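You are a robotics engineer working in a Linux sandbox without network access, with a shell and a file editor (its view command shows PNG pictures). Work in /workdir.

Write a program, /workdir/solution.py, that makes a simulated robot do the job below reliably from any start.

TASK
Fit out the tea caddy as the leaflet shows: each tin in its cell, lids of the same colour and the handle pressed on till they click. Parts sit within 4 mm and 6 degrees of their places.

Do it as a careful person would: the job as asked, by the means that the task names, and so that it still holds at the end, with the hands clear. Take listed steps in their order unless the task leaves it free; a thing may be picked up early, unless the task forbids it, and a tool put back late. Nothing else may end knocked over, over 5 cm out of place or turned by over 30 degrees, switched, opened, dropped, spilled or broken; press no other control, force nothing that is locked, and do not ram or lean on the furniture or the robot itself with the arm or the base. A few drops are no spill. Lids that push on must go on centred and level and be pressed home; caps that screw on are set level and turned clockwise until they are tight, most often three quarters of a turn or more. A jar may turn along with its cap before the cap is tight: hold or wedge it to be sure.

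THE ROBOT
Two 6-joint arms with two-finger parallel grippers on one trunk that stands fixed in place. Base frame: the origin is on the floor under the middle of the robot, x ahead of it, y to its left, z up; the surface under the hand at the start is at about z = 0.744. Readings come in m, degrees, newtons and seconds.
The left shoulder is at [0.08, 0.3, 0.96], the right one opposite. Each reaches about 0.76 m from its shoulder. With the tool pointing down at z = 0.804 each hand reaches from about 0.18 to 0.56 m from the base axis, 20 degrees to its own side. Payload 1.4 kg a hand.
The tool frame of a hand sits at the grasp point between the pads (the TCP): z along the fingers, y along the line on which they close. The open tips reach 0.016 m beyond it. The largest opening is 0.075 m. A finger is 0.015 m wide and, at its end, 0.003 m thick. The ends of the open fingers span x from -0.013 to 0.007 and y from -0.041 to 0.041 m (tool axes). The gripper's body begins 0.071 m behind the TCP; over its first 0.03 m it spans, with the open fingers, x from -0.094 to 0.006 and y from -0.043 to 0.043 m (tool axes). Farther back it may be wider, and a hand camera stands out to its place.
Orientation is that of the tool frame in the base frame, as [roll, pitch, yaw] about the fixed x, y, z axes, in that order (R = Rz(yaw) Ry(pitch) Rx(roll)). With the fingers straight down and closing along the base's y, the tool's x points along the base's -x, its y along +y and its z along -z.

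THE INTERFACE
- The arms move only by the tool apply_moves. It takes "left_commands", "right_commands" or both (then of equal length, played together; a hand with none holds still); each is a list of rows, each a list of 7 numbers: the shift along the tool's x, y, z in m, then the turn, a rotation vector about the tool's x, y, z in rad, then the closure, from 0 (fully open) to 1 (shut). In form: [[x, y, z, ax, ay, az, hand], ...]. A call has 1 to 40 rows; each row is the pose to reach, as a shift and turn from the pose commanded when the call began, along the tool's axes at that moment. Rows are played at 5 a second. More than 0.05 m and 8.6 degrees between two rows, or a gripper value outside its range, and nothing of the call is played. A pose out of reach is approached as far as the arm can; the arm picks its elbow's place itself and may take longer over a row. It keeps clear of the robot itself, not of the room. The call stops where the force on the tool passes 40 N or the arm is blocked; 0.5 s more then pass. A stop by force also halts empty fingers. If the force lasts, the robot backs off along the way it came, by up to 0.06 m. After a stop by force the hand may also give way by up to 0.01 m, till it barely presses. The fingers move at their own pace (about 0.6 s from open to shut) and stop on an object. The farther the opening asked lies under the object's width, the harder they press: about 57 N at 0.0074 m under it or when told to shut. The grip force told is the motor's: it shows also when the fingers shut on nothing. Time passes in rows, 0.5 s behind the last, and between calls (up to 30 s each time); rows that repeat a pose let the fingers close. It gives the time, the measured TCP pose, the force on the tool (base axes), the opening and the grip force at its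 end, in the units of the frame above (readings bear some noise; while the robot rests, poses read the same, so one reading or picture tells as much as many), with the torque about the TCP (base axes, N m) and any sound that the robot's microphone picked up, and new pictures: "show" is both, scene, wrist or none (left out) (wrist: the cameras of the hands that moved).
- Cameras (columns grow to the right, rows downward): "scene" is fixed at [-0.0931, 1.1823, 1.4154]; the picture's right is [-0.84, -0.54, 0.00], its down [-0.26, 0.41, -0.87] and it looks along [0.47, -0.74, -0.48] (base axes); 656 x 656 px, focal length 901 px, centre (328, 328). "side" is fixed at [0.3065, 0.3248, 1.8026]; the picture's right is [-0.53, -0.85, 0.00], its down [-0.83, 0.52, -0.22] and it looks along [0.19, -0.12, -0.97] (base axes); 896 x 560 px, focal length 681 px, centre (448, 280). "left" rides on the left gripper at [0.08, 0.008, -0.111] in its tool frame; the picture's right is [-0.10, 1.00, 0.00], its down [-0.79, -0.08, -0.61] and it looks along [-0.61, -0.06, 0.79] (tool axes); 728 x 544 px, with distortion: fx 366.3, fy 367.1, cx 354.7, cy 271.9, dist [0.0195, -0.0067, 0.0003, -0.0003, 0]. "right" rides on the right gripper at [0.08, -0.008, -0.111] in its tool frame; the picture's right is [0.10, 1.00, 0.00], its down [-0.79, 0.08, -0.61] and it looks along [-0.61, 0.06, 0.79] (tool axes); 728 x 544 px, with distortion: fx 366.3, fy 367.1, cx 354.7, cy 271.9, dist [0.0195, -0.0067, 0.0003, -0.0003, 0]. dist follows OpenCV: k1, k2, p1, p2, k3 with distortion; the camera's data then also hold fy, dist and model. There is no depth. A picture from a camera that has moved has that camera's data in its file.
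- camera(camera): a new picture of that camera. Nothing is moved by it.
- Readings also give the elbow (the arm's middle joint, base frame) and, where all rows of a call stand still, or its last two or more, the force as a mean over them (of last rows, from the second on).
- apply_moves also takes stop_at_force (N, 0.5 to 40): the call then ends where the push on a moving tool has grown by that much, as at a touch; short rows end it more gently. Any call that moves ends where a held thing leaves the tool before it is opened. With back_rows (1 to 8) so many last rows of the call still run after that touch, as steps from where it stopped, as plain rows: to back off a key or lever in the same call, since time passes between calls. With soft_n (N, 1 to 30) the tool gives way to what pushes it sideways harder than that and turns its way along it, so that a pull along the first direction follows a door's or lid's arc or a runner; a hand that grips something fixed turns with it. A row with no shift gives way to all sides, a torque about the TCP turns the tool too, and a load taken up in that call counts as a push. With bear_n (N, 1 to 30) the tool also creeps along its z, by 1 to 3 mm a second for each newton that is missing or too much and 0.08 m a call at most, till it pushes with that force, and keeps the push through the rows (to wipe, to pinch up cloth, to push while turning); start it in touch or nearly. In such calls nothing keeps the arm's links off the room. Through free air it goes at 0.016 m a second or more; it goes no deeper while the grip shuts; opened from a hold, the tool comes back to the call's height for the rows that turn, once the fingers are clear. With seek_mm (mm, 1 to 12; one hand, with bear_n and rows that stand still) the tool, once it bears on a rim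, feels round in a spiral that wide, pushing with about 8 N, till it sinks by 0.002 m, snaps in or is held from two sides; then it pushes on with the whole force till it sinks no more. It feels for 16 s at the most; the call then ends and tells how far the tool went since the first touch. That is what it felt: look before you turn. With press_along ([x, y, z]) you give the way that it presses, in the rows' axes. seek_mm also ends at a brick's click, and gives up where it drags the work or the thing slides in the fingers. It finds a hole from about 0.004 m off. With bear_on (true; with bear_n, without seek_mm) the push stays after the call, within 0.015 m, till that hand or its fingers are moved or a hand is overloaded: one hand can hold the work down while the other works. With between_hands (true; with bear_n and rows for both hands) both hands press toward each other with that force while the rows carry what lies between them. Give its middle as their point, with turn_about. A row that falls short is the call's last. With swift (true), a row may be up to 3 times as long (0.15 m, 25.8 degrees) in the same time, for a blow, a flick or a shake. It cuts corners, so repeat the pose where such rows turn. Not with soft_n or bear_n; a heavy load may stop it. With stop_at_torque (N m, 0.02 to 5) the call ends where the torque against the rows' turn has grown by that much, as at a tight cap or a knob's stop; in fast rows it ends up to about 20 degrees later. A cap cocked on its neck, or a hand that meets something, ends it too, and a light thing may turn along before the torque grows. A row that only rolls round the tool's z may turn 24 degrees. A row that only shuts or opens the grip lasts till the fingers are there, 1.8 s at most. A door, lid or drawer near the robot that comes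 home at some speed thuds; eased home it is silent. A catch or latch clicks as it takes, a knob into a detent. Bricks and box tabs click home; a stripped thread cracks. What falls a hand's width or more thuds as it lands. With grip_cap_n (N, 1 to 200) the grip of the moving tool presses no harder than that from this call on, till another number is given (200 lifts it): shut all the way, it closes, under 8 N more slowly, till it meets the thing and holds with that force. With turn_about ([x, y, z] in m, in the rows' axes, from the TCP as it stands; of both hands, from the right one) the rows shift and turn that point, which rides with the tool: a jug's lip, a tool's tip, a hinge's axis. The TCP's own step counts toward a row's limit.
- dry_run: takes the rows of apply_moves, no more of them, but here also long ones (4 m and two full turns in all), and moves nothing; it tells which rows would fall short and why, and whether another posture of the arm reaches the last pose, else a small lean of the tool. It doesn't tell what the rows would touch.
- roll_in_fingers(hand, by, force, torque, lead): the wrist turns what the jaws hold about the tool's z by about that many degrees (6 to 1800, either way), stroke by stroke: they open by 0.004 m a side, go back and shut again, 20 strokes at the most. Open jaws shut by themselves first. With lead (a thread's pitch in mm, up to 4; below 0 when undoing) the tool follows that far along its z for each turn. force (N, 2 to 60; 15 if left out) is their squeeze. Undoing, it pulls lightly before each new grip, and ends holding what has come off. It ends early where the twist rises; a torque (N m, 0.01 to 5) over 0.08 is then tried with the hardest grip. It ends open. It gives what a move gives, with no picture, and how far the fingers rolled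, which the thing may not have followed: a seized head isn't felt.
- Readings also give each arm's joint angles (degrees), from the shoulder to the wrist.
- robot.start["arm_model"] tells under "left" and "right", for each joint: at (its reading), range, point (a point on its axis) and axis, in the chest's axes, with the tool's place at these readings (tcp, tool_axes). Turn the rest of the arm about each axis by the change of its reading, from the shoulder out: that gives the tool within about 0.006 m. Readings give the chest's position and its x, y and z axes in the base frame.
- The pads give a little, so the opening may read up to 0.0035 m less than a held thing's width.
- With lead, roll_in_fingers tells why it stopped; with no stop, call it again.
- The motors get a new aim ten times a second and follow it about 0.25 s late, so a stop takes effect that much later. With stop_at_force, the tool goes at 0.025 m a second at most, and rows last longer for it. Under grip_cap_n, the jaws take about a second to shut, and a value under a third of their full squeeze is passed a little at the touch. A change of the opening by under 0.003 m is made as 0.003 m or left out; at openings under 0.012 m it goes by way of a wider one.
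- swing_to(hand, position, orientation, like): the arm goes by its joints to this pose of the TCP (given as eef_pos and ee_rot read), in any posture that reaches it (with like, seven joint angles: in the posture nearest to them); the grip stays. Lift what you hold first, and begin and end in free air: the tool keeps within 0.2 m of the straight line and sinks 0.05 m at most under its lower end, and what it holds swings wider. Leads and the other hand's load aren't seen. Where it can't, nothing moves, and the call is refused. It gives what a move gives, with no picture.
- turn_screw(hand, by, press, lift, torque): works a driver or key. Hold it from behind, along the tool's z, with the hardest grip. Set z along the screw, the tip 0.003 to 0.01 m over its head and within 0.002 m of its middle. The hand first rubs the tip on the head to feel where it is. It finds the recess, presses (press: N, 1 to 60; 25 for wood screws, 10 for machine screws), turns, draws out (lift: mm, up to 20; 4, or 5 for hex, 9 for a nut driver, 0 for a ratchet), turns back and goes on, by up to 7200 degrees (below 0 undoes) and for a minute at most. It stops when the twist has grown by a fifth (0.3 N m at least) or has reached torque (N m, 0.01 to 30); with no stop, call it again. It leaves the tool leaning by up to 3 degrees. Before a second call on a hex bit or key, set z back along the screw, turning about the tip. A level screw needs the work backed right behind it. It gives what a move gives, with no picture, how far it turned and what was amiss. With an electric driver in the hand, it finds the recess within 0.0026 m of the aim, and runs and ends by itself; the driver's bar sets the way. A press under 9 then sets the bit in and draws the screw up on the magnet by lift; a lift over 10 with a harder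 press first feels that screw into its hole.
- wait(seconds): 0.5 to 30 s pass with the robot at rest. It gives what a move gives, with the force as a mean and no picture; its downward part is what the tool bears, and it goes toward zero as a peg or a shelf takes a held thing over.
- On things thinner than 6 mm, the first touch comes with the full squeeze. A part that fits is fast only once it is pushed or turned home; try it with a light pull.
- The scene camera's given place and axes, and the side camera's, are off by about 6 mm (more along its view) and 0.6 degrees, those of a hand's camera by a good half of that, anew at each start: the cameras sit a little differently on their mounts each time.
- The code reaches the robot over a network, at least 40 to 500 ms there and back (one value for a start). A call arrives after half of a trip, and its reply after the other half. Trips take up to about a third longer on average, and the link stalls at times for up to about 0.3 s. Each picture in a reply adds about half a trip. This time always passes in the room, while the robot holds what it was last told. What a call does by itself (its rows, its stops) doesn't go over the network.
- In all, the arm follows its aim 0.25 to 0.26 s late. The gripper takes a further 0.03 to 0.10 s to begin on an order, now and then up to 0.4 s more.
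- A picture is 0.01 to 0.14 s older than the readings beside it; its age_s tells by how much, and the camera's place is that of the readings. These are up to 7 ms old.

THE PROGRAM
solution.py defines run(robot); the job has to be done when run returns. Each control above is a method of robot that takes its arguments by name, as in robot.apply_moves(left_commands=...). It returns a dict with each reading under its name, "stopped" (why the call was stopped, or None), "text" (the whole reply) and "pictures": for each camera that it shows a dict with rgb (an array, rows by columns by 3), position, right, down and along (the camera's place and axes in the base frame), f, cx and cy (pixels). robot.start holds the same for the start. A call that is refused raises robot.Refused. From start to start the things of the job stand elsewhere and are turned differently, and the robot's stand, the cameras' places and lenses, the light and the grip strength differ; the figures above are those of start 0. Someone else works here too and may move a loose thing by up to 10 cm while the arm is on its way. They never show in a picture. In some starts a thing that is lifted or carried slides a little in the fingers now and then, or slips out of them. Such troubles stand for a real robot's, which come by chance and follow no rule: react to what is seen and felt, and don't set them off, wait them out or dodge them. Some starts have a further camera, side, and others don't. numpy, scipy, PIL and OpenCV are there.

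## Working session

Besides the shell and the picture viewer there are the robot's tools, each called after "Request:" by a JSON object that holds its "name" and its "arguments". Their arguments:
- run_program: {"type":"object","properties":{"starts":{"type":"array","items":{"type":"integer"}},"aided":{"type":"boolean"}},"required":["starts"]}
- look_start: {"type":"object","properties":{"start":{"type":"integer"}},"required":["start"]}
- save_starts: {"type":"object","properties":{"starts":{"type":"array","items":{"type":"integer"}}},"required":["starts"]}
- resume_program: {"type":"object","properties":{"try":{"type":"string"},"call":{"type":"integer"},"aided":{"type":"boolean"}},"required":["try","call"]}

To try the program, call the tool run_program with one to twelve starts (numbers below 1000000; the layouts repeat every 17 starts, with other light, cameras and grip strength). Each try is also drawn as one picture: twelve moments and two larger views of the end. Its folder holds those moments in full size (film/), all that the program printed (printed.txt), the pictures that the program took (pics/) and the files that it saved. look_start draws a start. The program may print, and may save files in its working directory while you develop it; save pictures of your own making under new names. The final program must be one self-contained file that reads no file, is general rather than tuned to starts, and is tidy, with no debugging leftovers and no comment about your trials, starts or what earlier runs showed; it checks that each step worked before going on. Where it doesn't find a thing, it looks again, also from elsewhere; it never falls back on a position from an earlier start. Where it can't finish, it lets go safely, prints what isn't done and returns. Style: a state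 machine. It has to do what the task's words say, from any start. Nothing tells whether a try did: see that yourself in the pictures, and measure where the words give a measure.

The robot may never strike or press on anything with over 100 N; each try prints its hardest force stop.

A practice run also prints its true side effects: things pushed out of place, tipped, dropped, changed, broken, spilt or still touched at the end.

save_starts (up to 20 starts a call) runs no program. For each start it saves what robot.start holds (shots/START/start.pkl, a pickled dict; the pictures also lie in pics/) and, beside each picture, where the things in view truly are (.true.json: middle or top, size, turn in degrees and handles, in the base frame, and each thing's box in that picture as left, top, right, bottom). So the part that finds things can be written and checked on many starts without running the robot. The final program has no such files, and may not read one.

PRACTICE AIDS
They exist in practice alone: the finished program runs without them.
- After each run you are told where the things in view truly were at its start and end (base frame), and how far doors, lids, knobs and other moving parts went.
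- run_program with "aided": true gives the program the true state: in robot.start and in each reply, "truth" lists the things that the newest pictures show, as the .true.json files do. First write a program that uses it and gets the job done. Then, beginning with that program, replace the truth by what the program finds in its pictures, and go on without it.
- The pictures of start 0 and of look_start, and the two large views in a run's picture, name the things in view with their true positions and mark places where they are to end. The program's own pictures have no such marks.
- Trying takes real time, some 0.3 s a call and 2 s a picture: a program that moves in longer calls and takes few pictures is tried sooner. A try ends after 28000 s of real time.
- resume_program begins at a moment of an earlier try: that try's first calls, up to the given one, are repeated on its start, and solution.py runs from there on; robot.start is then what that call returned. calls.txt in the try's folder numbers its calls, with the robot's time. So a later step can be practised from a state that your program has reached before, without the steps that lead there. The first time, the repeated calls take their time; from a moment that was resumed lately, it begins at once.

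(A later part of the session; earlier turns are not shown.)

```bash
cd /workdir && cat src/f_arms.py src/j_job.py
```

```text
# ---------------------------------------------------------------- moving the arms

FRICTION, FRICTION_PER_LEVER = np.array([[0.41, 0.1, 0.5, 0.72, 0.95, 0.76], [0, 1.35, 0.8, 2.5, 0, 0]]) * DEG
STIFFNESS = np.array([80, 80, 80, 10, 10, 10]) * 1000.0
WIDE_OPEN = 75.0
ROW_SHIFT, ROW_TURN, ROWS = 42.0, 7.5 * DEG, 40
LEAST_TURN = 0.02 * DEG
NO_EFFORT = np.zeros((2, 3))


class Setback(Exception):
    """A step didn't go as planned."""


def between(*postures):
    """A dense path through the postures."""
    legs = [np.linspace(a, b, 2 + int(np.abs(b - a).max() / (1.5 * DEG)))[1:] for a, b in zip(postures, postures[1:])]
    return np.vstack([postures[0], *legs])


def row_lengths(hand, path):
    """Each step's length, as a share of the longest row."""
    tools = forward(hand, path)
    steps = to_vector(inv(tools[:-1]) @ tools[1:])
    return np.max([norm(steps[:, :3], axis=1) / ROW_SHIFT, norm(steps[:, 3:], axis=1) / ROW_TURN,
                   np.abs(np.diff(path, axis=0)).max(1) / (1.5 * ROW_TURN)], 0) + 1e-9


def paced(hand, path, speed):
    """Rows along a dense path that start and end gently."""
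    along = np.r_[0, np.cumsum(row_lengths(hand, path))] / speed
    count = int(along[-1]) + 3
    pace = np.minimum(np.minimum(np.arange(1, count + 1), np.arange(count, 0, -1)), 3)
    return np.array([np.interp(np.cumsum(pace) / pace.sum() * along[-1], along, angles) for angles in path.T]).T


def ramp(hand, start, end):
    """As few rows as lead from one command to another."""
    return np.linspace(start, end, 2 + int(row_lengths(hand, np.array([start, end]))[0]))[1:]


class Arms:
    """Drives the soft joints, leading each by as much as its friction and its work hold it back."""

    def __init__(self, robot):
        self.robot, self.reply = robot, robot.start
        self.world = World(self.read_stance())
        self.command = {hand: self.joints(hand) for hand in HANDS}
        self.closure = dict.fromkeys(HANDS, 0.0)
        self.bias = {hand: np.zeros(6) for hand in HANDS}
        self.extra_friction = {hand: np.zeros(6) for hand in HANDS}
        self.clicks = 0

    def read_stance(self):
        return {hand: (read_joints(self.reply, hand), round(self.reply[hand + "_width"] * 1000, 1)) for hand in HANDS}

    def joints(self, hand):
        return self.world.stance[hand][0]

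    def opening(self, hand):
        return self.world.stance[hand][1]

    def note(self, reply):
        self.reply = reply
        self.clicks += reply["text"].count("click")
        self.world.take_stance(self.read_stance())

    def play(self, commands, hold=0, **options):
        """Sends rows of commanded joint angles and holds the last."""
        count = max(map(len, commands.values())) + hold
        for first in range(0, count, ROWS):
            rows, ends = {}, {}
            for hand, path in commands.items():
                part = np.array(path)[np.minimum(np.arange(first, min(first + ROWS, count)), len(path) - 1)]
                part = np.clip(part, LOWEST - 2.5 * DEG, HIGHEST + 2.5 * DEG)
                steps = to_vector(inv(forward(hand, self.command[hand])) @ forward(hand, part))
                rows[hand + "_commands"] = [[*step[:3] / 1000, *step[3:], self.closure[hand]] for step in steps]
                ends[hand] = part[-1]
            self.note(self.robot.apply_moves(**{key: np.array(value).tolist() for key, value in rows.items()}, **options))
            self.command.update(ends)
            stop = self.reply["stopped"]
            if stop:
                for hand in commands:
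                    self.regain(hand)
                raise Setback(stop)

    def regain(self, hand):
        """After a stop, commands the pose that the hand has got to."""
        self.command[hand] = self.joints(hand)
        with suppress(self.robot.Refused):
            self.note(self.robot.swing_to(hand=hand, position=list(self.reply[hand + "_eef_pos"]),
                                          orientation=list(self.reply[hand + "_ee_rot"]),
                                          like=list(self.reply[hand + "_joint angles"])))

    def pictures(self, *hands):
        self.play({hand: [self.command[hand]] for hand in hands}, show="wrist")
        return [Picture(hand, self.reply["pictures"][hand]) for hand in hands]

    def strain(self, hand, joints, effort):
        """How far the joints give under an effort: a point of the tool and the force that it exerts."""
        return torques(hand, joints + self.world.joint_error(hand, joints), *effort) / STIFFNESS

    def led(self, hand, joints, side, effort=NO_EFFORT):
        """The command that brings each joint to its angle, turning to the given side."""
        friction = FRICTION + self.extra_friction[hand] + FRICTION_PER_LEVER * np.abs(World.levers(hand, joints))
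        return joints + self.bias[hand] + side * friction + self.strain(hand, joints, effort)

    def follow(self, paths, speed=1.0, learning=0.0, effort=NO_EFFORT):
        """Moves along dense paths of joint readings; in free air, the lag that is left tunes the lead."""
        commands, sides = {}, {}
        for hand, path in paths.items():
            side = [np.zeros(6)]
            for step in np.diff(path, axis=0):
                side.append(np.clip(side[-1] + step / LEAST_TURN, -1, 1))
            led = self.led(hand, path, np.array([side[1], *side[1:]]), effort)
            commands[hand] = np.vstack([ramp(hand, self.command[hand], led[0]), paced(hand, led, speed)])
            sides[hand] = np.trunc(side[-1])
        self.play(commands, hold=1)
        for hand, path in paths.items():
            lag = learning / 2 * np.clip(path[-1] - self.joints(hand), -0.6 * DEG, 0.6 * DEG)
            self.bias[hand] += lag * np.abs(sides[hand])
            self.extra_friction[hand] += lag * sides[hand]

    def line(self, hand, tool):
        """The path on which the tool goes straight to a pose."""
        start, joints = self.world.pose(hand), self.joints(hand)
        motion = to_vector(inv(start) @ tool)
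        shares = np.linspace(0, 1, 2 + int(norm(motion[:3]) / 6))[:, None]
        path = self.world.joints_for(hand, start @ to_pose(shares * motion))
        path += joints - path[0]
        if leeway(path[-1]) < -4.5 * DEG:
            raise Setback("out of reach")
        turning = np.abs(path - joints).max(0) > LEAST_TURN
        path += shares * (self.world.slack[hand] + np.sign(path[-1] - path[-2]) * BACKLASH)
        return np.where(turning, path, joints)

    def go(self, hand, tool, speed=0.3, **options):
        self.follow({hand: self.line(hand, tool)}, speed, **options)

    def settle(self, hand, tool, tolerance, **options):
        """Goes to a pose in free air and makes up for what the joints fall short."""
        for _ in range(3):
            self.go(hand, tool, learning=0.9, **options)
            error = to_vector(inv(tool) @ self.world.pose(hand))
            if max(norm(error[:3]), 60 * norm(error[3:])) < tolerance:
                break

    def push(self, hand, point, *forces):
        """Exerts one force after the other with a point of the tool."""
        rows, joints = [self.command[hand]], self.joints(hand)
        for force in forces:
            side = np.clip(self.strain(hand, joints, (point, force)) / (0.5 * DEG), -1, 1)
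            rows += list(ramp(hand, rows[-1], self.led(hand, joints, side, (point, force))))
        self.play({hand: rows[1:]}, hold=2)

    def relax(self, hand):
        self.push(hand, *NO_EFFORT)

    def set_opening(self, hand, opening):
        """Takes effect with the hand's next rows."""
        self.closure[hand] = float(np.clip(1 - opening / WIDE_OPEN, 0, 1))

    def work_fingers(self, hand, opening):
        self.set_opening(hand, opening)
        self.play({hand: [self.command[hand]]}, hold=3)


# ---------------------------------------------------------------- the job

SURVEY = ((0, 0, 220, 40, 0, -5, 0), (32, 42, 260, 50, -15, 8, 8), (-10, 10, 300, 40, 25, 15, -10),
          (-42, -32, 260, 50, 15, 8, -8))
SEARCH_PLACES = ((700, 0), (700, 300), (700, -300), (550, 600), (450, 0), (400, 300), (400, -300), (500, -600))
PECKS = ((0, 0), (0, 0), (1, 0), (-1, 0), (0, 1), (0, -1))
PRESSES = (8, 16, 24, 30, 35)
WIGGLE = 2.5 * np.array([(1, 0), (0, 1), (-1, 0), (0, -1), (1, 0), (0, 0)])
NARROW = 8.0
MOST_SETBACKS, MOST_MOVES = 20, 70


class State(Enum):
    """Each state's value names the method of Job that does its work and returns the next state."""
    SURVEY = "survey"
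    CHOOSE = "choose"
    SEARCH = "search"
    REACH = "reach"
    GRIP = "grip"
    SLIDE = "slide"
    CARRY = "carry"
    ENTER = "enter"
    PRESS = "press"
    RELEASE = "release"
    CHECK = "check"
    RECOVER = "recover"
    FINISH = "finish"
    DONE = "done"


class Job:
    def __init__(self, robot):
        self.robot, self.arms = robot, Arms(robot)
        self.world, self.ground = self.arms.world, Ground()
        self.lookout, self.planner = Lookout(self.world), Planner(self.world, self.ground)
        self.strategy = Strategy(self.planner)
        self.todo = [name for step in STEPS for name in step]
        self.lenses, self.watching = {}, []
        self.move = self.rack_home = self.front = None
        self.moves = self.setbacks = 0

    def run(self):
        state = State.SURVEY
        while state is not State.DONE:
            try:
                state = getattr(self, state.value)()
            except (Setback, self.robot.Refused) as trouble:
                print(f"{state.name}: {trouble}")
                self.setbacks += 1
                state = State.DONE if state is State.FINISH else State.RECOVER
        print("Not done: " + ", ".join(self.todo) if self.todo else "The caddy is fitted out.")

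    # ---- looking

    def study(self, pictures, wanted=(), mapping=False):
        seen = set()
        for picture in pictures:
            seen.update(self.lookout.study(picture, set(wanted) - seen))
            self.lenses[picture.hand] = picture
            if mapping:
                self.ground.study(self.world, picture)
        return seen

    def look(self, *hands, **options):
        return self.study(self.arms.pictures(*hands), **options)

    def aim_camera(self, hand, points, postures=()):
        """Brings an empty hand to where its camera sees the points, clear of these postures of the other arm."""
        view = self.planner.viewpoint(hand, self.lenses[hand], points, [*postures, self.arms.joints(OTHER[hand])])
        if view is not None:
            self.arms.set_opening(hand, NARROW)
            self.travel(hand, view)
        return view is not None

    def look_at(self, points, wanted):
        hand = min((hand for hand in HANDS if not self.planner.load(hand)),
                   key=lambda hand: norm(points.mean(0) - SHOULDER[hand]))
        if not self.planner.load(OTHER[hand]):
            self.rest(OTHER[hand])
        self.aim_camera(hand, points)
        return self.look(hand, wanted=wanted)

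    def missing(self):
        needed = ["caddy", *("rack" if name in RACKED else name for name in self.todo)]
        return [name for name in needed if not self.lookout.sightings[name]]

    def find(self, name):
        """Looks for a thing where it was last, and then all over the table."""
        places = [self.world.pose(name)[:2, 3]] * 2 if name in self.world.bodies else []
        for place in (*places, *SEARCH_PLACES):
            points = carry(self.world.pose("table") @ shift(*place), drum((50, 15), (120, 15)))
            if name in self.look_at(points, [name]):
                return
        raise Setback(f"the {name} is nowhere to be seen")

    # ---- moving

    def travel(self, hand, goal):
        if np.abs(goal - self.arms.joints(hand)).max() > 1.5 * DEG:
            opening = max(self.arms.opening(hand), (1 - self.arms.closure[hand]) * WIDE_OPEN)
            self.arms.follow({hand: self.planner.route(hand, goal, opening)}, 0.7 if self.planner.load(hand) else 1, 0.5)

    def rest(self, hand):
        self.travel(hand, REST[hand])

    def rise(self, height):
        self.arms.go(self.move.hand, shift(z=height) @ self.world.pose(self.move.hand), 0.25, learning=0.5)

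    def over_thing(self, height):
        return shift(z=height) @ self.world.pose(self.move.name) @ self.move.grip

    def over_seat(self, height, offset=(0, 0)):
        """The tool's pose that holds the thing so high over its seat."""
        return self.seat_pose() @ shift(*offset, height) @ inv(self.world.bodies[self.move.name].pose)

    def seat_pose(self):
        return self.world.pose(self.move.seat.parent) @ self.move.seat.pose

    def misfit(self):
        """Where the ends of the thing's foot are, from their places in the seat."""
        shape = SHAPES[self.move.name]
        ends = np.array([(shape.low[0], 0, 0), (shape.high[0], 0, 0)]) * (not shape.rings)
        return carry(inv(self.seat_pose()) @ self.world.pose(self.move.name), ends) - ends

    def check_grip(self):
        if self.arms.opening(self.move.hand) < self.move.handling.width / 3:
            raise Setback(f"the {self.move.name} isn't in the fingers")

    def allow_slip(self, amount):
        pads = adjoint(inv(self.world.bodies[self.move.name].pose) @ shift(*PAD_POINT))
        self.world.loosen(self.move.name, amount ** 2 * pads @ spread(1, 0.08, 1, 0.15, 1.3, 0.12) @ pads.T)

    def allow_nudge(self, name, amount):
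        """Contact may have moved this thing and whatever it stands in."""
        while name != "table":
            self.world.loosen(name, amount ** 2 * spread(1, 1, yaw=0 if SHAPES[name].rings else 0.4))
            name = self.world.bodies[name].parent

    # ---- the states

    def survey(self):
        pictures = self.robot.start["pictures"]
        self.study([Picture(name, pictures[name]) for name in sorted(pictures, reverse=True)], mapping=True)
        for hand in HANDS:
            self.arms.set_opening(hand, NARROW)
        for *bearings, out, height, yaw, tilt, roll in SURVEY:
            self.arms.follow({hand: between(self.arms.joints(hand), stand_by(hand, bearing, out, height, yaw, tilt, roll))
                              for hand, bearing in zip(HANDS, bearings)}, learning=0.5)
            self.look(*HANDS, mapping=True)
        self.ground.finish(self.world)
        return State.CHOOSE

    def choose(self):
        votes = self.lookout.label_votes
        if not self.front and TINS[0] in self.todo[:1] and abs(votes) > 0.8:
            self.front = np.sign(votes)
            self.strategy.seats = leaflet(self.front)
        if self.missing() or not self.front and TINS[0] in self.todo[:1]:
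            return State.SEARCH
        self.moves += 1
        if self.moves > MOST_MOVES:
            return State.FINISH
        if self.todo:
            self.move = self.strategy.next_move(self.todo)
            if self.move is None:
                raise Setback(f"no hand can fit the {self.todo[0]}")
        else:
            self.move = self.rack_home is not None and self.strategy.restoring("rack", self.rack_home)
        return State.REACH if self.move else State.FINISH

    def search(self):
        if self.missing():
            self.find(self.missing()[0])
        else:
            caddy, votes = self.world.pose("caddy"), self.lookout.label_votes
            for side in SIDES:
                self.look_at(carry(caddy, LABEL * (1, side, 1)), ["caddy"])
            if abs(self.lookout.label_votes) <= abs(votes):
                raise Setback("the caddy's label can't be seen")
        return State.CHOOSE

    def reach(self):
        name, hand, handling = self.move.name, self.move.hand, self.move.handling
        planned = self.over_thing(handling.lift)
        self.rest(OTHER[hand])
        self.arms.set_opening(hand, handling.opening)
        self.travel(hand, self.world.joints_for(hand, planned))
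        holder = self.world.bodies[name].parent
        if not {name, holder, *self.world.riders(name)} & self.look(hand, wanted=[name, holder]):
            self.lookout.sightings[name if holder == "table" else holder] = 0
            raise Setback(f"the {name} isn't where it was")
        change = to_vector(inv(planned) @ self.over_thing(handling.lift))
        return State.GRIP if norm(change[:3]) < 8 and norm(change[3:]) < 4 * DEG else State.CHOOSE

    def grip(self):
        name, hand, handling = self.move.name, self.move.hand, self.move.handling
        self.arms.settle(hand, self.over_thing(0.6 * handling.lift), 3)
        if handling.press is not None:
            self.arms.go(hand, self.over_thing(-0.4 * handling.press))
            return State.SLIDE
        self.arms.settle(hand, self.over_thing(0), 1.2)
        self.arms.work_fingers(hand, 0)
        if not handling.width / 3 < self.arms.opening(hand) < handling.width + 3:
            raise Setback(f"the fingers missed the {name}")
        if name == "caddy":
            return State.SLIDE
        held = inv(self.world.pose(hand)) @ self.world.pose(name)
        self.allow_nudge(self.world.bodies[name].parent, 1)
        self.world.put(name, hand, shift(held[0, 3], 0, held[2, 3]) @ turn("y", np.arctan2(held[0, 2], held[2, 2])), spread())
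        return State.CARRY

    def slide(self):
        name, hand, world = self.move.name, self.move.hand, self.world
        if name == "rack" and self.rack_home is None:
            self.rack_home = world.bodies[name].pose
        start = world.pose(name)
        grip, motion = inv(start) @ world.pose(hand), to_vector(inv(start) @ self.seat_pose())
        force = 2 * unit(rotate(start, motion[:3])) - (0, 0, self.move.handling.press or 0)
        try:
            self.arms.push(hand, FINGER_END[0], force * (0, 0, 1))
            for share in (*np.linspace(0, 1, 2 + int(norm(motion[:3]) / 20))[1:], 1):
                tool = start @ to_pose(share * motion) @ grip
                self.arms.go(hand, tool, 0.2, effort=(FINGER_END[0], force))
                lag = (carry(tool, FINGER_END) - carry(world.pose(hand), FINGER_END))[0]
                force += 0.1 * lag * (1, 1, 0)
                if norm(force[:2]) > 12:
                    raise Setback(f"the {name} doesn't slide")
        finally:
            moved = inv(world.pose("table")) @ world.pose(hand) @ inv(grip)
            world.put(name, "table", shift(*moved[:2, 3]) @ turn("z", heading(moved)), spread(8, 8, yaw=4))
        return State.RELEASE

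    def carry(self):
        name, hand, seat, lift = self.move.name, self.move.hand, self.move.seat, self.move.handling.lift
        self.rise(lift)
        self.check_grip()
        self.travel(hand, self.world.joints_for(hand, self.over_seat(lift)))
        self.check_grip()
        self.watching = [hand]
        if name in RACKED:
            edges = SHAPES[name].fixed_edges[::4, :3]
            points = carry(self.world.pose(name), edges[edges[:, 2] < 30] * (1.05, 1.5, 1) - (0, 0, 3))
            if self.aim_camera(OTHER[hand], points, [self.world.joints_for(hand, self.over_seat(0))]):
                self.watching = [OTHER[hand], hand]
        self.allow_slip(2.5)
        seen = self.look(*self.watching, wanted=["caddy"] * (seat.parent != "table"))
        if seat.parent != "table" and not {"caddy", seat.parent} & seen:
            self.find("caddy")
        if norm((self.over_seat(lift) - self.world.pose(hand))[:3, 3]) > 20:
            self.rest(OTHER[hand])
            self.watching = [hand]
            self.travel(hand, self.world.joints_for(hand, self.over_seat(lift)))
        return State.ENTER

    def enter(self):
        hand, seat = self.move.hand, self.move.seat
        self.arms.clicks = 0
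        if not seat.depth:
            self.arms.settle(hand, self.over_seat(5), 2)
            return State.PRESS
        for offset in np.array(PECKS) * seat.play:
            self.arms.go(hand, self.over_seat(seat.depth + 9, offset), learning=0.9 * (self.misfit()[0, 2] > seat.depth + 3))
            for height in (5, 3.5, 2.5, 2.5, 2.5):
                self.arms.settle(hand, self.over_seat(seat.depth + height, offset), seat.play / 2)
                self.allow_slip(0.3)
                self.look(*self.watching)
                if np.abs(self.misfit()[:, :2] - offset).max() < seat.play / 2:
                    break
            self.arms.go(hand, self.over_seat(seat.depth - 8, offset), 0.06)
            self.allow_nudge(seat.parent, 0.5)
            if self.misfit()[:, 2].max() < seat.depth - 2.5:
                return State.PRESS
        raise Setback(f"the {self.move.name} doesn't go in")

    def press(self):
        name, hand, seat = self.move.name, self.move.hand, self.move.seat
        foot = self.world.bodies[name].pose[:3, 3]
        self.arms.go(hand, self.over_seat(-3), 0.15)
        for force in PRESSES:
            if self.arms.clicks if seat.clicks else self.misfit()[:, 2].mean() < 1.5:
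                break
            self.arms.push(hand, foot, *np.c_[WIGGLE * (not seat.clicks), np.full(len(WIGGLE), -force)])
        return State.RELEASE

    def release(self):
        name, hand, handling = self.move.name, self.move.hand, self.move.handling
        self.arms.relax(hand)
        if self.planner.load(hand):
            self.world.attach(name, self.move.seat.parent)
            self.world.loosen(name, spread(1, 1, 1.5, 1.5, 1.5, 0.3))
            self.allow_nudge(self.move.seat.parent, 1)
        self.arms.work_fingers(hand, handling.parting)
        self.rise(handling.lift)
        return State.CHECK

    def check(self):
        name, hand, seat, world = self.move.name, self.move.hand, self.move.seat, self.world
        if name not in self.look(hand, wanted=[name]):
            self.find(name)
        pose = world.bodies[name].pose
        if seat.parent == "table":
            world.put(name, "table", shift(*pose[:2, 3]) @ turn("z", heading(pose) * (not SHAPES[name].rings)), spread())
            self.allow_nudge(name, 1.5)
        elif norm(self.misfit(), axis=1).max() < 4 and self.misfit()[:, 2].max() < 2 and lean(pose) < 4 * DEG:
            world.put(name, seat.parent, shift(*pose[:2, 3], seat.pose[2, 3]) @ turn("z", heading(pose)),
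                      seat.play ** 2 * spread(0.7, 0.7, 0.2, 0.2, 0.2, 0.3))
            self.todo.remove(name)
        else:
            raise Setback(f"the {name} isn't home")
        return State.CHOOSE

    def recover(self):
        if self.setbacks > MOST_SETBACKS:
            return State.FINISH
        if self.move and self.arms.closure[self.move.hand] == 1:
            return State.RELEASE
        return State.CHOOSE

    def finish(self):
        for hand in HANDS:
            self.rest(hand)
        return State.DONE


def run(robot):
    Job(robot).run()
```

```bash
cd /workdir && cat src/c_picture.py src/d_world.py
```

```text
# ---------------------------------------------------------------- pictures

COLOURS = {"red": ((-20, 11), (0.3, 1)), "orange": ((13, 31), (0.45, 1)), "yellow": ((39, 65), (0.4, 1)),
           "green": ((100, 175), (0.25, 1)), "blue": ((212, 234), (0.45, 1)), "purple": ((242, 305), (0.24, 1)),
           "wood": ((26, 48), (0.3, 0.8)), "brown": ((0, 30), (0.2, 0.75))}


class Picture:
    """A camera's picture and its lens."""

    def __init__(self, name, data):
        self.camera, self.hand = name + " camera", name if name in HANDS else None
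        self.rgb = np.asarray(data["rgb"], np.uint8)
        self.size = np.array(self.rgb.shape[1::-1])
        self.focal = np.array([data["f"], data.get("fy", data["f"])])
        self.centre = np.array([data["cx"], data["cy"]]) - 0.5
        self.distortion = np.array(data.get("dist", np.zeros(5)), float)
        self.told_pose = shift(*np.array(data["position"]) * 1000)
        axes = np.array([data["right"], data["down"], data["along"]]).T
        self.told_pose[:3, :3] = Rotation.from_matrix(axes).as_matrix()

    def project(self, points):
        k1, k2, p1, p2, k3 = self.distortion
        depth = np.maximum(points[..., 2], 1)
        x, y = points[..., 0] / depth, points[..., 1] / depth
        r = np.minimum(x * x + y * y, 2.5)
        gain = 1 + r * (k1 + r * (k2 + r * k3)) + np.clip(2 * p1 * y + 2 * p2 * x, -0.1, 0.1)
        return np.stack([x * gain + p2 * r, y * gain + p1 * r], -1) * self.focal + self.centre

    def rays(self, pixels):
        matrix = np.array([[self.focal[0], 0, self.centre[0]], [0, self.focal[1], self.centre[1]], [0, 0, 1]])
        flat = cv2.undistortPoints(np.array(pixels, float).reshape(-1, 1, 2), matrix, self.distortion)[:, 0]
        return np.c_[flat, np.ones(len(flat))]

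    def shows(self, points):
        pixels = self.project(points)
        return (points[..., 2] > 20) & ((pixels > 4) & (pixels < self.size - 5)).all(-1)

    @staticmethod
    def read(image, pixels):
        return cv2.remap(image, pixels.astype(np.float32), None, cv2.INTER_LINEAR, borderMode=cv2.BORDER_REPLICATE)

    @cached_property
    def light(self):
        return cv2.GaussianBlur((self.rgb / np.float32(255)) ** 2, (0, 0), 0.7)

    @cached_property
    def slopes(self):
        """The colour gradient's tensor at four scales."""
        image, levels = cv2.GaussianBlur(self.rgb.astype(np.float32), (0, 0), 0.7), []
        for _ in range(4):
            across, down = (cv2.Sobel(image, cv2.CV_32F, *order, scale=1 / 8) for order in ((1, 0), (0, 1)))
            levels.append(np.dstack([np.einsum("ijk,ijk->ij", a, b)
                                     for a, b in ((across, across), (across, down), (down, down))]))
            image = cv2.pyrDown(image)
        return levels

    @cached_property
    def hsv(self):
        return cv2.cvtColor(np.sqrt(self.light), cv2.COLOR_RGB2HSV)

    def has_colour(self, colour, pixels):
        """COLOURS gives the spans of hue and saturation."""
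        column, row = np.clip(np.round(pixels), 0, self.size - 1).astype(int).T
        hue, saturation, value = self.hsv[row, column].T
        if colour == "dark":
            return (saturation < 0.35) & (value < 0.65 * np.percentile(self.hsv[::8, ::8, 2], 80))
        (first, last), (least, most) = COLOURS[colour]
        return ((hue - first) % 360 <= last - first) & (saturation >= least) & (saturation <= most) & (value > 0.1)

    def trace(self, pose, edges):
        """Where edges fall in the picture, their normals there and the pixels to a millimetre."""
        points = carry(pose, edges[:, :3])
        pixels = self.project(points)
        along = self.project(points + 0.1 * rotate(pose, edges[:, 3:])) - pixels
        return pixels, unit(along)[..., ::-1] * (1, -1), norm(along, axis=-1) * 10

    def support(self, pixels, normals, level):
        """From 0 to 1, how clearly the picture has an edge of that direction at each pixel."""
        xx, xy, yy = np.moveaxis(self.read(self.slopes[level], pixels / 2 ** level), -1, 0)
        u, v = normals[..., 0], normals[..., 1]
        over = np.abs(xx * u * u + 2 * xy * u * v + yy * v * v)
        contrast = np.maximum(np.sqrt(over) - 2 * np.sqrt(np.abs(xx + yy - over)), 0)
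        return contrast / (contrast + 4)

    def nearest_edges(self, pixels, normals, reach):
        """The distance along each normal to the most likely edge, and that edge's contrast."""
        def profile(steps):
            spots = pixels[:, None] + steps[..., None] * normals[:, None]
            return sum(self.read(self.light, spots + k * normals[:, None, ::-1] * (1, -1)) for k in (-1.5, 0, 1.5)) / 3

        steps = np.arange(-reach - 2, reach + 2.1, 0.5)
        shade = 255 * np.sqrt(profile(steps[None]))
        contrast = norm(shade[:, 4:] - shade[:, :-4], axis=2)
        peaks = contrast[:, 1:-1] * (contrast[:, 1:-1] >= np.maximum(contrast[:, 2:], contrast[:, :-2]))
        best = (peaks * np.exp(-0.5 * (steps[3:-3] / (0.7 * reach)) ** 2)).argmax(1)
        distance = steps[3:-3][best]
        for _ in range(2):
            light = profile(distance[:, None] + np.arange(-2, 3))
            slope = light[:, 2:] - light[:, :-2]
            before, at, after = (slope * slope[:, 1:2]).sum(2).T
            distance = distance + np.clip(0.5 * (before - after) / np.minimum(before - 2 * at + after, -1e-9), -0.6, 0.6)
        return distance, peaks[np.arange(len(best)), best]


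# ---------------------------------------------------------------- what is where

def spread(x=0.0, y=0.0, z=0.0, roll=0.0, pitch=0.0, yaw=0.0):
    """The covariance for standard deviations in millimetres and degrees."""
    return np.diag(np.array([x, y, z, roll * DEG, pitch * DEG, yaw * DEG]) ** 2)


JOINT_OFFSET, OFFSET_DOUBT = np.array([[0, 0.26, 0, 0, 0, 0], [0.5, 0.35, 0.3, 2.5, 2, 2]]) * DEG
JOINT_SAG, SAG_DOUBT = np.array([[0, 0.35, -0.1, 2.26, 0, 0], [0, 0.25, 0.2, 0.45, 0, 0]]) * DEG
BACKLASH, PLAY_DOUBT = np.array([[0.18, 0.05, 0.02, 0.05, 0.08, 0.07], [0.09, 0.05, 0.05, 0.09, 0.13, 0.07]]) * DEG
BASE_PITCH, BASE_DOUBT = -0.66 * DEG, spread(3, 3, 2.5, 0.25, 0.35)
BASE_PER_WRIST_OFFSET = 245.0
MODEL_ERROR = spread(0.12, 0.12, 0.12, 0.08, 0.08, 0.08)


@dataclass
class Body:
    parent: str
    pose: np.ndarray
    shape: Shape


@dataclass
class Match:
    """A shape fitted to a picture: its pose before the camera and how firmly the picture tells that."""
    score: float = 0.0
    share: float = 0.0
    surprise: float = 0.0
    pose: np.ndarray = None
    information: np.ndarray = None
    pull: np.ndarray = None


class World:
    """A Kalman filter over the arms' errors, the cameras' mounts and the poses of the things."""

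    def __init__(self, stance):
        self.bodies, self.spans, self.values, self.covariance = {}, {}, {}, np.zeros((0, 0))
        self.stance = dict(stance)
        self.slack = {hand: np.zeros(6) for hand in HANDS}
        for hand in HANDS:
            for name, value, doubt in (("offset", JOINT_OFFSET, OFFSET_DOUBT), ("sag", JOINT_SAG, SAG_DOUBT),
                                       ("play", np.zeros(6), PLAY_DOUBT)):
                self.values[f"{hand} {name}"] = value.copy()
                self.forget(f"{hand} {name}", np.diag(doubt ** 2))
            self.put(hand + " base", None, shift(*SHOULDER[hand]) @ turn("y", BASE_PITCH), BASE_DOUBT)
            self.put(hand + " gripper", hand, np.eye(4), spread(), gripper_shape(stance[hand][1]))
            coupling = np.eye(len(self.covariance))
            coupling[self.spans[hand + " base"].start, self.spans[hand + " offset"].start + 3] = BASE_PER_WRIST_OFFSET
            self.covariance = coupling @ self.covariance @ coupling.T

    def copy(self):
        return deepcopy(self, {id(body.shape): body.shape for body in self.bodies.values()})

    def forget(self, name, covariance):
        if name not in self.spans:
            self.spans[name] = slice(len(self.covariance), len(self.covariance) + 6)
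            self.covariance = np.pad(self.covariance, (0, 6))
        span = self.spans[name]
        self.covariance[span] = self.covariance[:, span] = 0
        self.covariance[span, span] = covariance

    def loosen(self, name, covariance):
        self.covariance[self.spans[name], self.spans[name]] += covariance

    def put(self, name, parent, pose, covariance, shape=None):
        known = self.bodies.get(name)
        self.bodies[name] = Body(parent, pose, shape or (known and known.shape))
        self.forget(name, covariance)

    def attach(self, name, parent):
        """Lets a body ride with another one from now on."""
        pose, slopes = self.relation(parent, name)
        change = np.eye(len(self.covariance))
        change[self.spans[name]] = slopes
        self.covariance = change @ self.covariance @ change.T
        self.bodies[name].parent, self.bodies[name].pose = parent, pose

    def riders(self, parent):
        return [name for name, body in self.bodies.items() if body.parent == parent and name in SHAPES]

    def take_stance(self, stance):
        """Follows the arms to their joint angles and openings; a joint's play is drawn anew as it turns."""
        for hand, (joints, opening) in stance.items():
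            span = self.spans[hand + " play"]
            change = joints - self.stance[hand][0]
            kept = np.exp(-np.abs(change) / (2 * DEG))
            self.slack[hand] = np.clip(self.slack[hand] - change, -BACKLASH, BACKLASH)
            self.values[hand + " play"] *= kept
            self.covariance[span] *= kept[:, None]
            self.covariance[:, span] *= kept
            self.loosen(hand + " play", np.diag(PLAY_DOUBT ** 2 * (1 - kept ** 2)))
            if opening != self.stance[hand][1]:
                self.bodies[hand + " gripper"].shape = gripper_shape(opening)
        self.stance = dict(stance)

    @staticmethod
    def levers(hand, joints):
        *poses, tool = links(hand, joints)
        outward = poses[0][..., :2, 0]
        weight = (tool @ shift(-44, 0, -100))[..., :2, 3]
        return np.stack([((weight - pose[..., :2, 3]) * outward).sum(-1) / 400 for pose in poses], -1)

    def joint_error(self, hand, joints):
        """What the true joint angles have beyond their readings."""
        offset, play, sag = (self.values[f"{hand} {name}"] for name in ("offset", "play", "sag"))
        return offset + play + self.slack[hand] + sag * self.levers(hand, joints)

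    def base_error(self, hand):
        return self.bodies[hand + " base"].pose @ shift(*-SHOULDER[hand])

    def tool_at(self, hand, joints):
        """Where the tool truly is at these readings."""
        return self.base_error(hand) @ forward(hand, joints + self.joint_error(hand, joints))

    def joints_for(self, hand, tool):
        """The readings at which the tool truly has this pose."""
        true = inverse(hand, inv(self.base_error(hand)) @ tool)
        return true - self.joint_error(hand, true - self.joint_error(hand, true))

    def locate(self, name):
        """A body's pose, and its motion in its own axes for a change of each unknown."""
        slopes = np.zeros((6, len(self.covariance)))
        if name is None:
            return np.eye(4), slopes
        if name in HANDS:
            joints = self.stance[name][0]
            true = joints + self.joint_error(name, joints)
            slopes[:, self.spans[name + " offset"]] = slopes[:, self.spans[name + " play"]] = arm = jacobian(name, true)
            slopes[:, self.spans[name + " sag"]] = arm * self.levers(name, joints)
            slopes[:, self.spans[name + " base"]] = adjoint(inv(forward(name, true)) @ shift(*SHOULDER[name]))
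            return self.tool_at(name, joints), slopes
        body = self.bodies[name]
        parent, slopes = self.locate(body.parent)
        slopes = adjoint(inv(body.pose)) @ slopes
        slopes[:, self.spans[name]] += np.eye(6)
        return parent @ body.pose, slopes

    def pose(self, name):
        if name is None:
            return np.eye(4)
        if name in HANDS:
            return self.tool_at(name, self.stance[name][0])
        return self.pose(self.bodies[name].parent) @ self.bodies[name].pose

    def relation(self, frame, name):
        (origin, origin_slopes), (pose, slopes) = self.locate(frame), self.locate(name)
        relative = inv(origin) @ pose
        return relative, slopes - adjoint(inv(relative)) @ origin_slopes

    def doubt(self, frame, name):
        slopes = self.relation(frame, name)[1]
        return slopes @ self.covariance @ slopes.T

    def clearance(self, points, names, limit):
        """The distance, up to a limit, from each point to the nearest of these bodies."""
        gaps = np.full(points.shape[:-1], float(limit))
        for name in names:
            shape, pose = self.bodies[name].shape, self.pose(name)
            corners = carry(pose, box(*zip(shape.low, shape.high)))
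            near = ((points > corners.min(0) - limit) & (points < corners.max(0) + limit)).all(-1)
            if near.any():
                gaps[near] = np.minimum(gaps[near], shape.distance(carry(inv(pose), points[near])))
        return gaps

    def in_sight(self, picture, points, ignoring=None):
        """Which points lie in the picture with no body or arm before them."""
        camera = self.pose(picture.camera)
        eye, seen = camera[:3, 3], picture.shows(carry(inv(camera), points))
        sight, distance = unit(points - eye), norm(points - eye, axis=1, keepdims=True)
        for hand in HANDS:
            if self.bodies[picture.camera].parent != hand:
                centres, radii = spheres(hand, self.stance[hand][0], ARM_SPHERES)
                nearest = eye + np.clip(sight @ (centres - eye).T, 0, distance)[..., None] * sight[:, None]
                seen &= (norm(nearest - centres, axis=2) > radii).all(1)
        for name, body in self.bodies.items():
            if body.shape and name != ignoring and seen.any():
                pose = self.pose(name)
                middle = carry(pose, [body.shape.middle])[0] - eye
                near = seen & (middle @ middle - (sight @ middle) ** 2 < (body.shape.radius + 2) ** 2)
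                if near.any():
                    local = carry(inv(pose), np.vstack([eye, points[near]]))
                    seen[near] = ~body.shape.hides(local[1:], local[0], 1.0 if "gripper" in name else 0.3)
        return seen

    def visible_edges(self, picture, name, motion):
        """The edges in sight if the body had moved so, and their share of those that face the camera."""
        shape, pose = self.bodies[name].shape, self.pose(name) @ to_pose(motion)
        eye = (inv(pose) @ self.pose(picture.camera))[:3, 3]
        edges = shape.edges(eye)
        edges = edges[~shape.hides(edges[:, :3], eye, -0.3)]
        seen = self.in_sight(picture, carry(pose, edges[:, :3]), name)
        return edges[seen], seen.sum() / max(len(seen), 1)

    def match(self, picture, name):
        """Fits a body to a picture within what is known of its pose."""
        pose, covariance = self.relation(picture.camera, name)[0], self.doubt(picture.camera, name) + MODEL_ERROR
        edges, share = self.visible_edges(picture, name, np.zeros(6))
        if len(edges) < 12:
            return Match(share=share)
        matches = [self.refine(picture, name, pose, covariance, motion)
                   for motion in likely_motions(picture, pose, covariance, edges)]
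        return max(matches, key=lambda match: match.score - 0.002 * match.surprise)

    def refine(self, picture, name, pose, covariance, motion):
        edges, share = self.visible_edges(picture, name, motion)
        if len(edges) < 12:
            return Match(share=share)
        prior, nudges = inv(covariance), np.vstack([np.zeros(6), np.diag([1e-2] * 3 + [1e-4] * 3)])
        for reach in (5, 3, 2, 1.5):
            pixels, normals, scale = picture.trace(pose @ to_pose(motion), edges)
            distance, contrast = picture.nearest_edges(pixels, normals, reach)
            length = np.minimum(scale * EDGE_SPACING / 5, 1)
            moved = picture.project(carry(pose @ to_pose(motion) @ to_pose(nudges), edges[:, :3]))
            slopes = ((moved[1:] - moved[0]) * normals).sum(-1).T / np.diag(nudges[1:])
            misfit = distance
            for _ in range(4):
                weights = length * np.clip((contrast - 5) / 25, 0, 1) / (1 + (2 * misfit / reach) ** 2) ** 2 / 0.6 ** 2
                information = slopes.T @ (slopes * weights[:, None])
                step = solve(information + prior, slopes.T @ (weights * distance) - prior @ motion)
                misfit = distance - slopes @ step
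            motion = to_vector(to_pose(motion) @ to_pose(step))
        support = picture.support((pixels + distance[:, None] * normals)[None], normals[None], 0)[0]
        agreement = np.minimum(2.5 * support, 1) / (1 + misfit ** 4)
        score = (agreement * length).sum() / (length.sum() + 2)
        return Match(score, share, motion @ prior @ motion, pose @ to_pose(motion), information,
                     slopes.T @ (weights * misfit))

    def absorb(self, picture, name, match):
        total = np.zeros(len(self.covariance))
        for _ in range(3):
            pose, slopes = self.relation(picture.camera, name)
            motion = to_vector(inv(pose) @ match.pose)
            shared = self.covariance @ slopes.T
            gain = shared @ inv(np.eye(6) + match.information @ (slopes @ shared + MODEL_ERROR))
            change = gain @ (match.information @ (motion + slopes @ total) + match.pull) - total
            total += change
            for key, value in self.values.items():
                value += change[self.spans[key]]
            for key, body in self.bodies.items():
                body.pose = body.pose @ to_pose(change[self.spans[key]])
            if norm(motion[:3]) < 2:
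                break
        self.covariance -= gain @ match.information @ shared.T
        self.covariance = (self.covariance + self.covariance.T) / 2


def likely_motions(picture, pose, covariance, edges):
    """A coarse-to-fine search for the motions that bring a body's edges onto the picture's."""
    edges = edges[::1 + len(edges) // 130]
    root, prior = np.linalg.cholesky(covariance), inv(covariance)
    pixels = picture.project(carry(pose @ to_pose(np.vstack([np.zeros(6), root.T])), edges[:, :3]))
    blur = np.sqrt(np.median(((pixels[1:] - pixels[0]) ** 2).sum((0, 2))))
    best, width = np.zeros((1, 6)), 1.3
    if blur < 1.5:
        return best
    top = int(np.clip(np.log2(blur / 1.5), 0, 3))
    for level in (top, *range(top, -1, -1)):
        motions = np.vstack([best, np.resize(best, (300, 6)) + width * RANDOM.normal(size=(300, 6)) @ root.T])
        pixels, normals, _ = picture.trace(pose @ to_pose(motions), edges)
        scores = picture.support(pixels, normals, level).mean(1) - 0.002 * (motions @ prior * motions).sum(1)
        kept = []
        while len(kept) < 8 and np.isfinite(scores.max()):
            kept.append(scores.argmax())
            scores[np.abs(pixels[:, ::8] - pixels[kept[-1], ::8]).mean((1, 2)) < 0.7 * 2 ** level] = -np.inf
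        best, width = motions[kept], min(0.6, 1.5 * 2 ** level / blur)
    return np.vstack([best[:2], np.zeros(6)])
```

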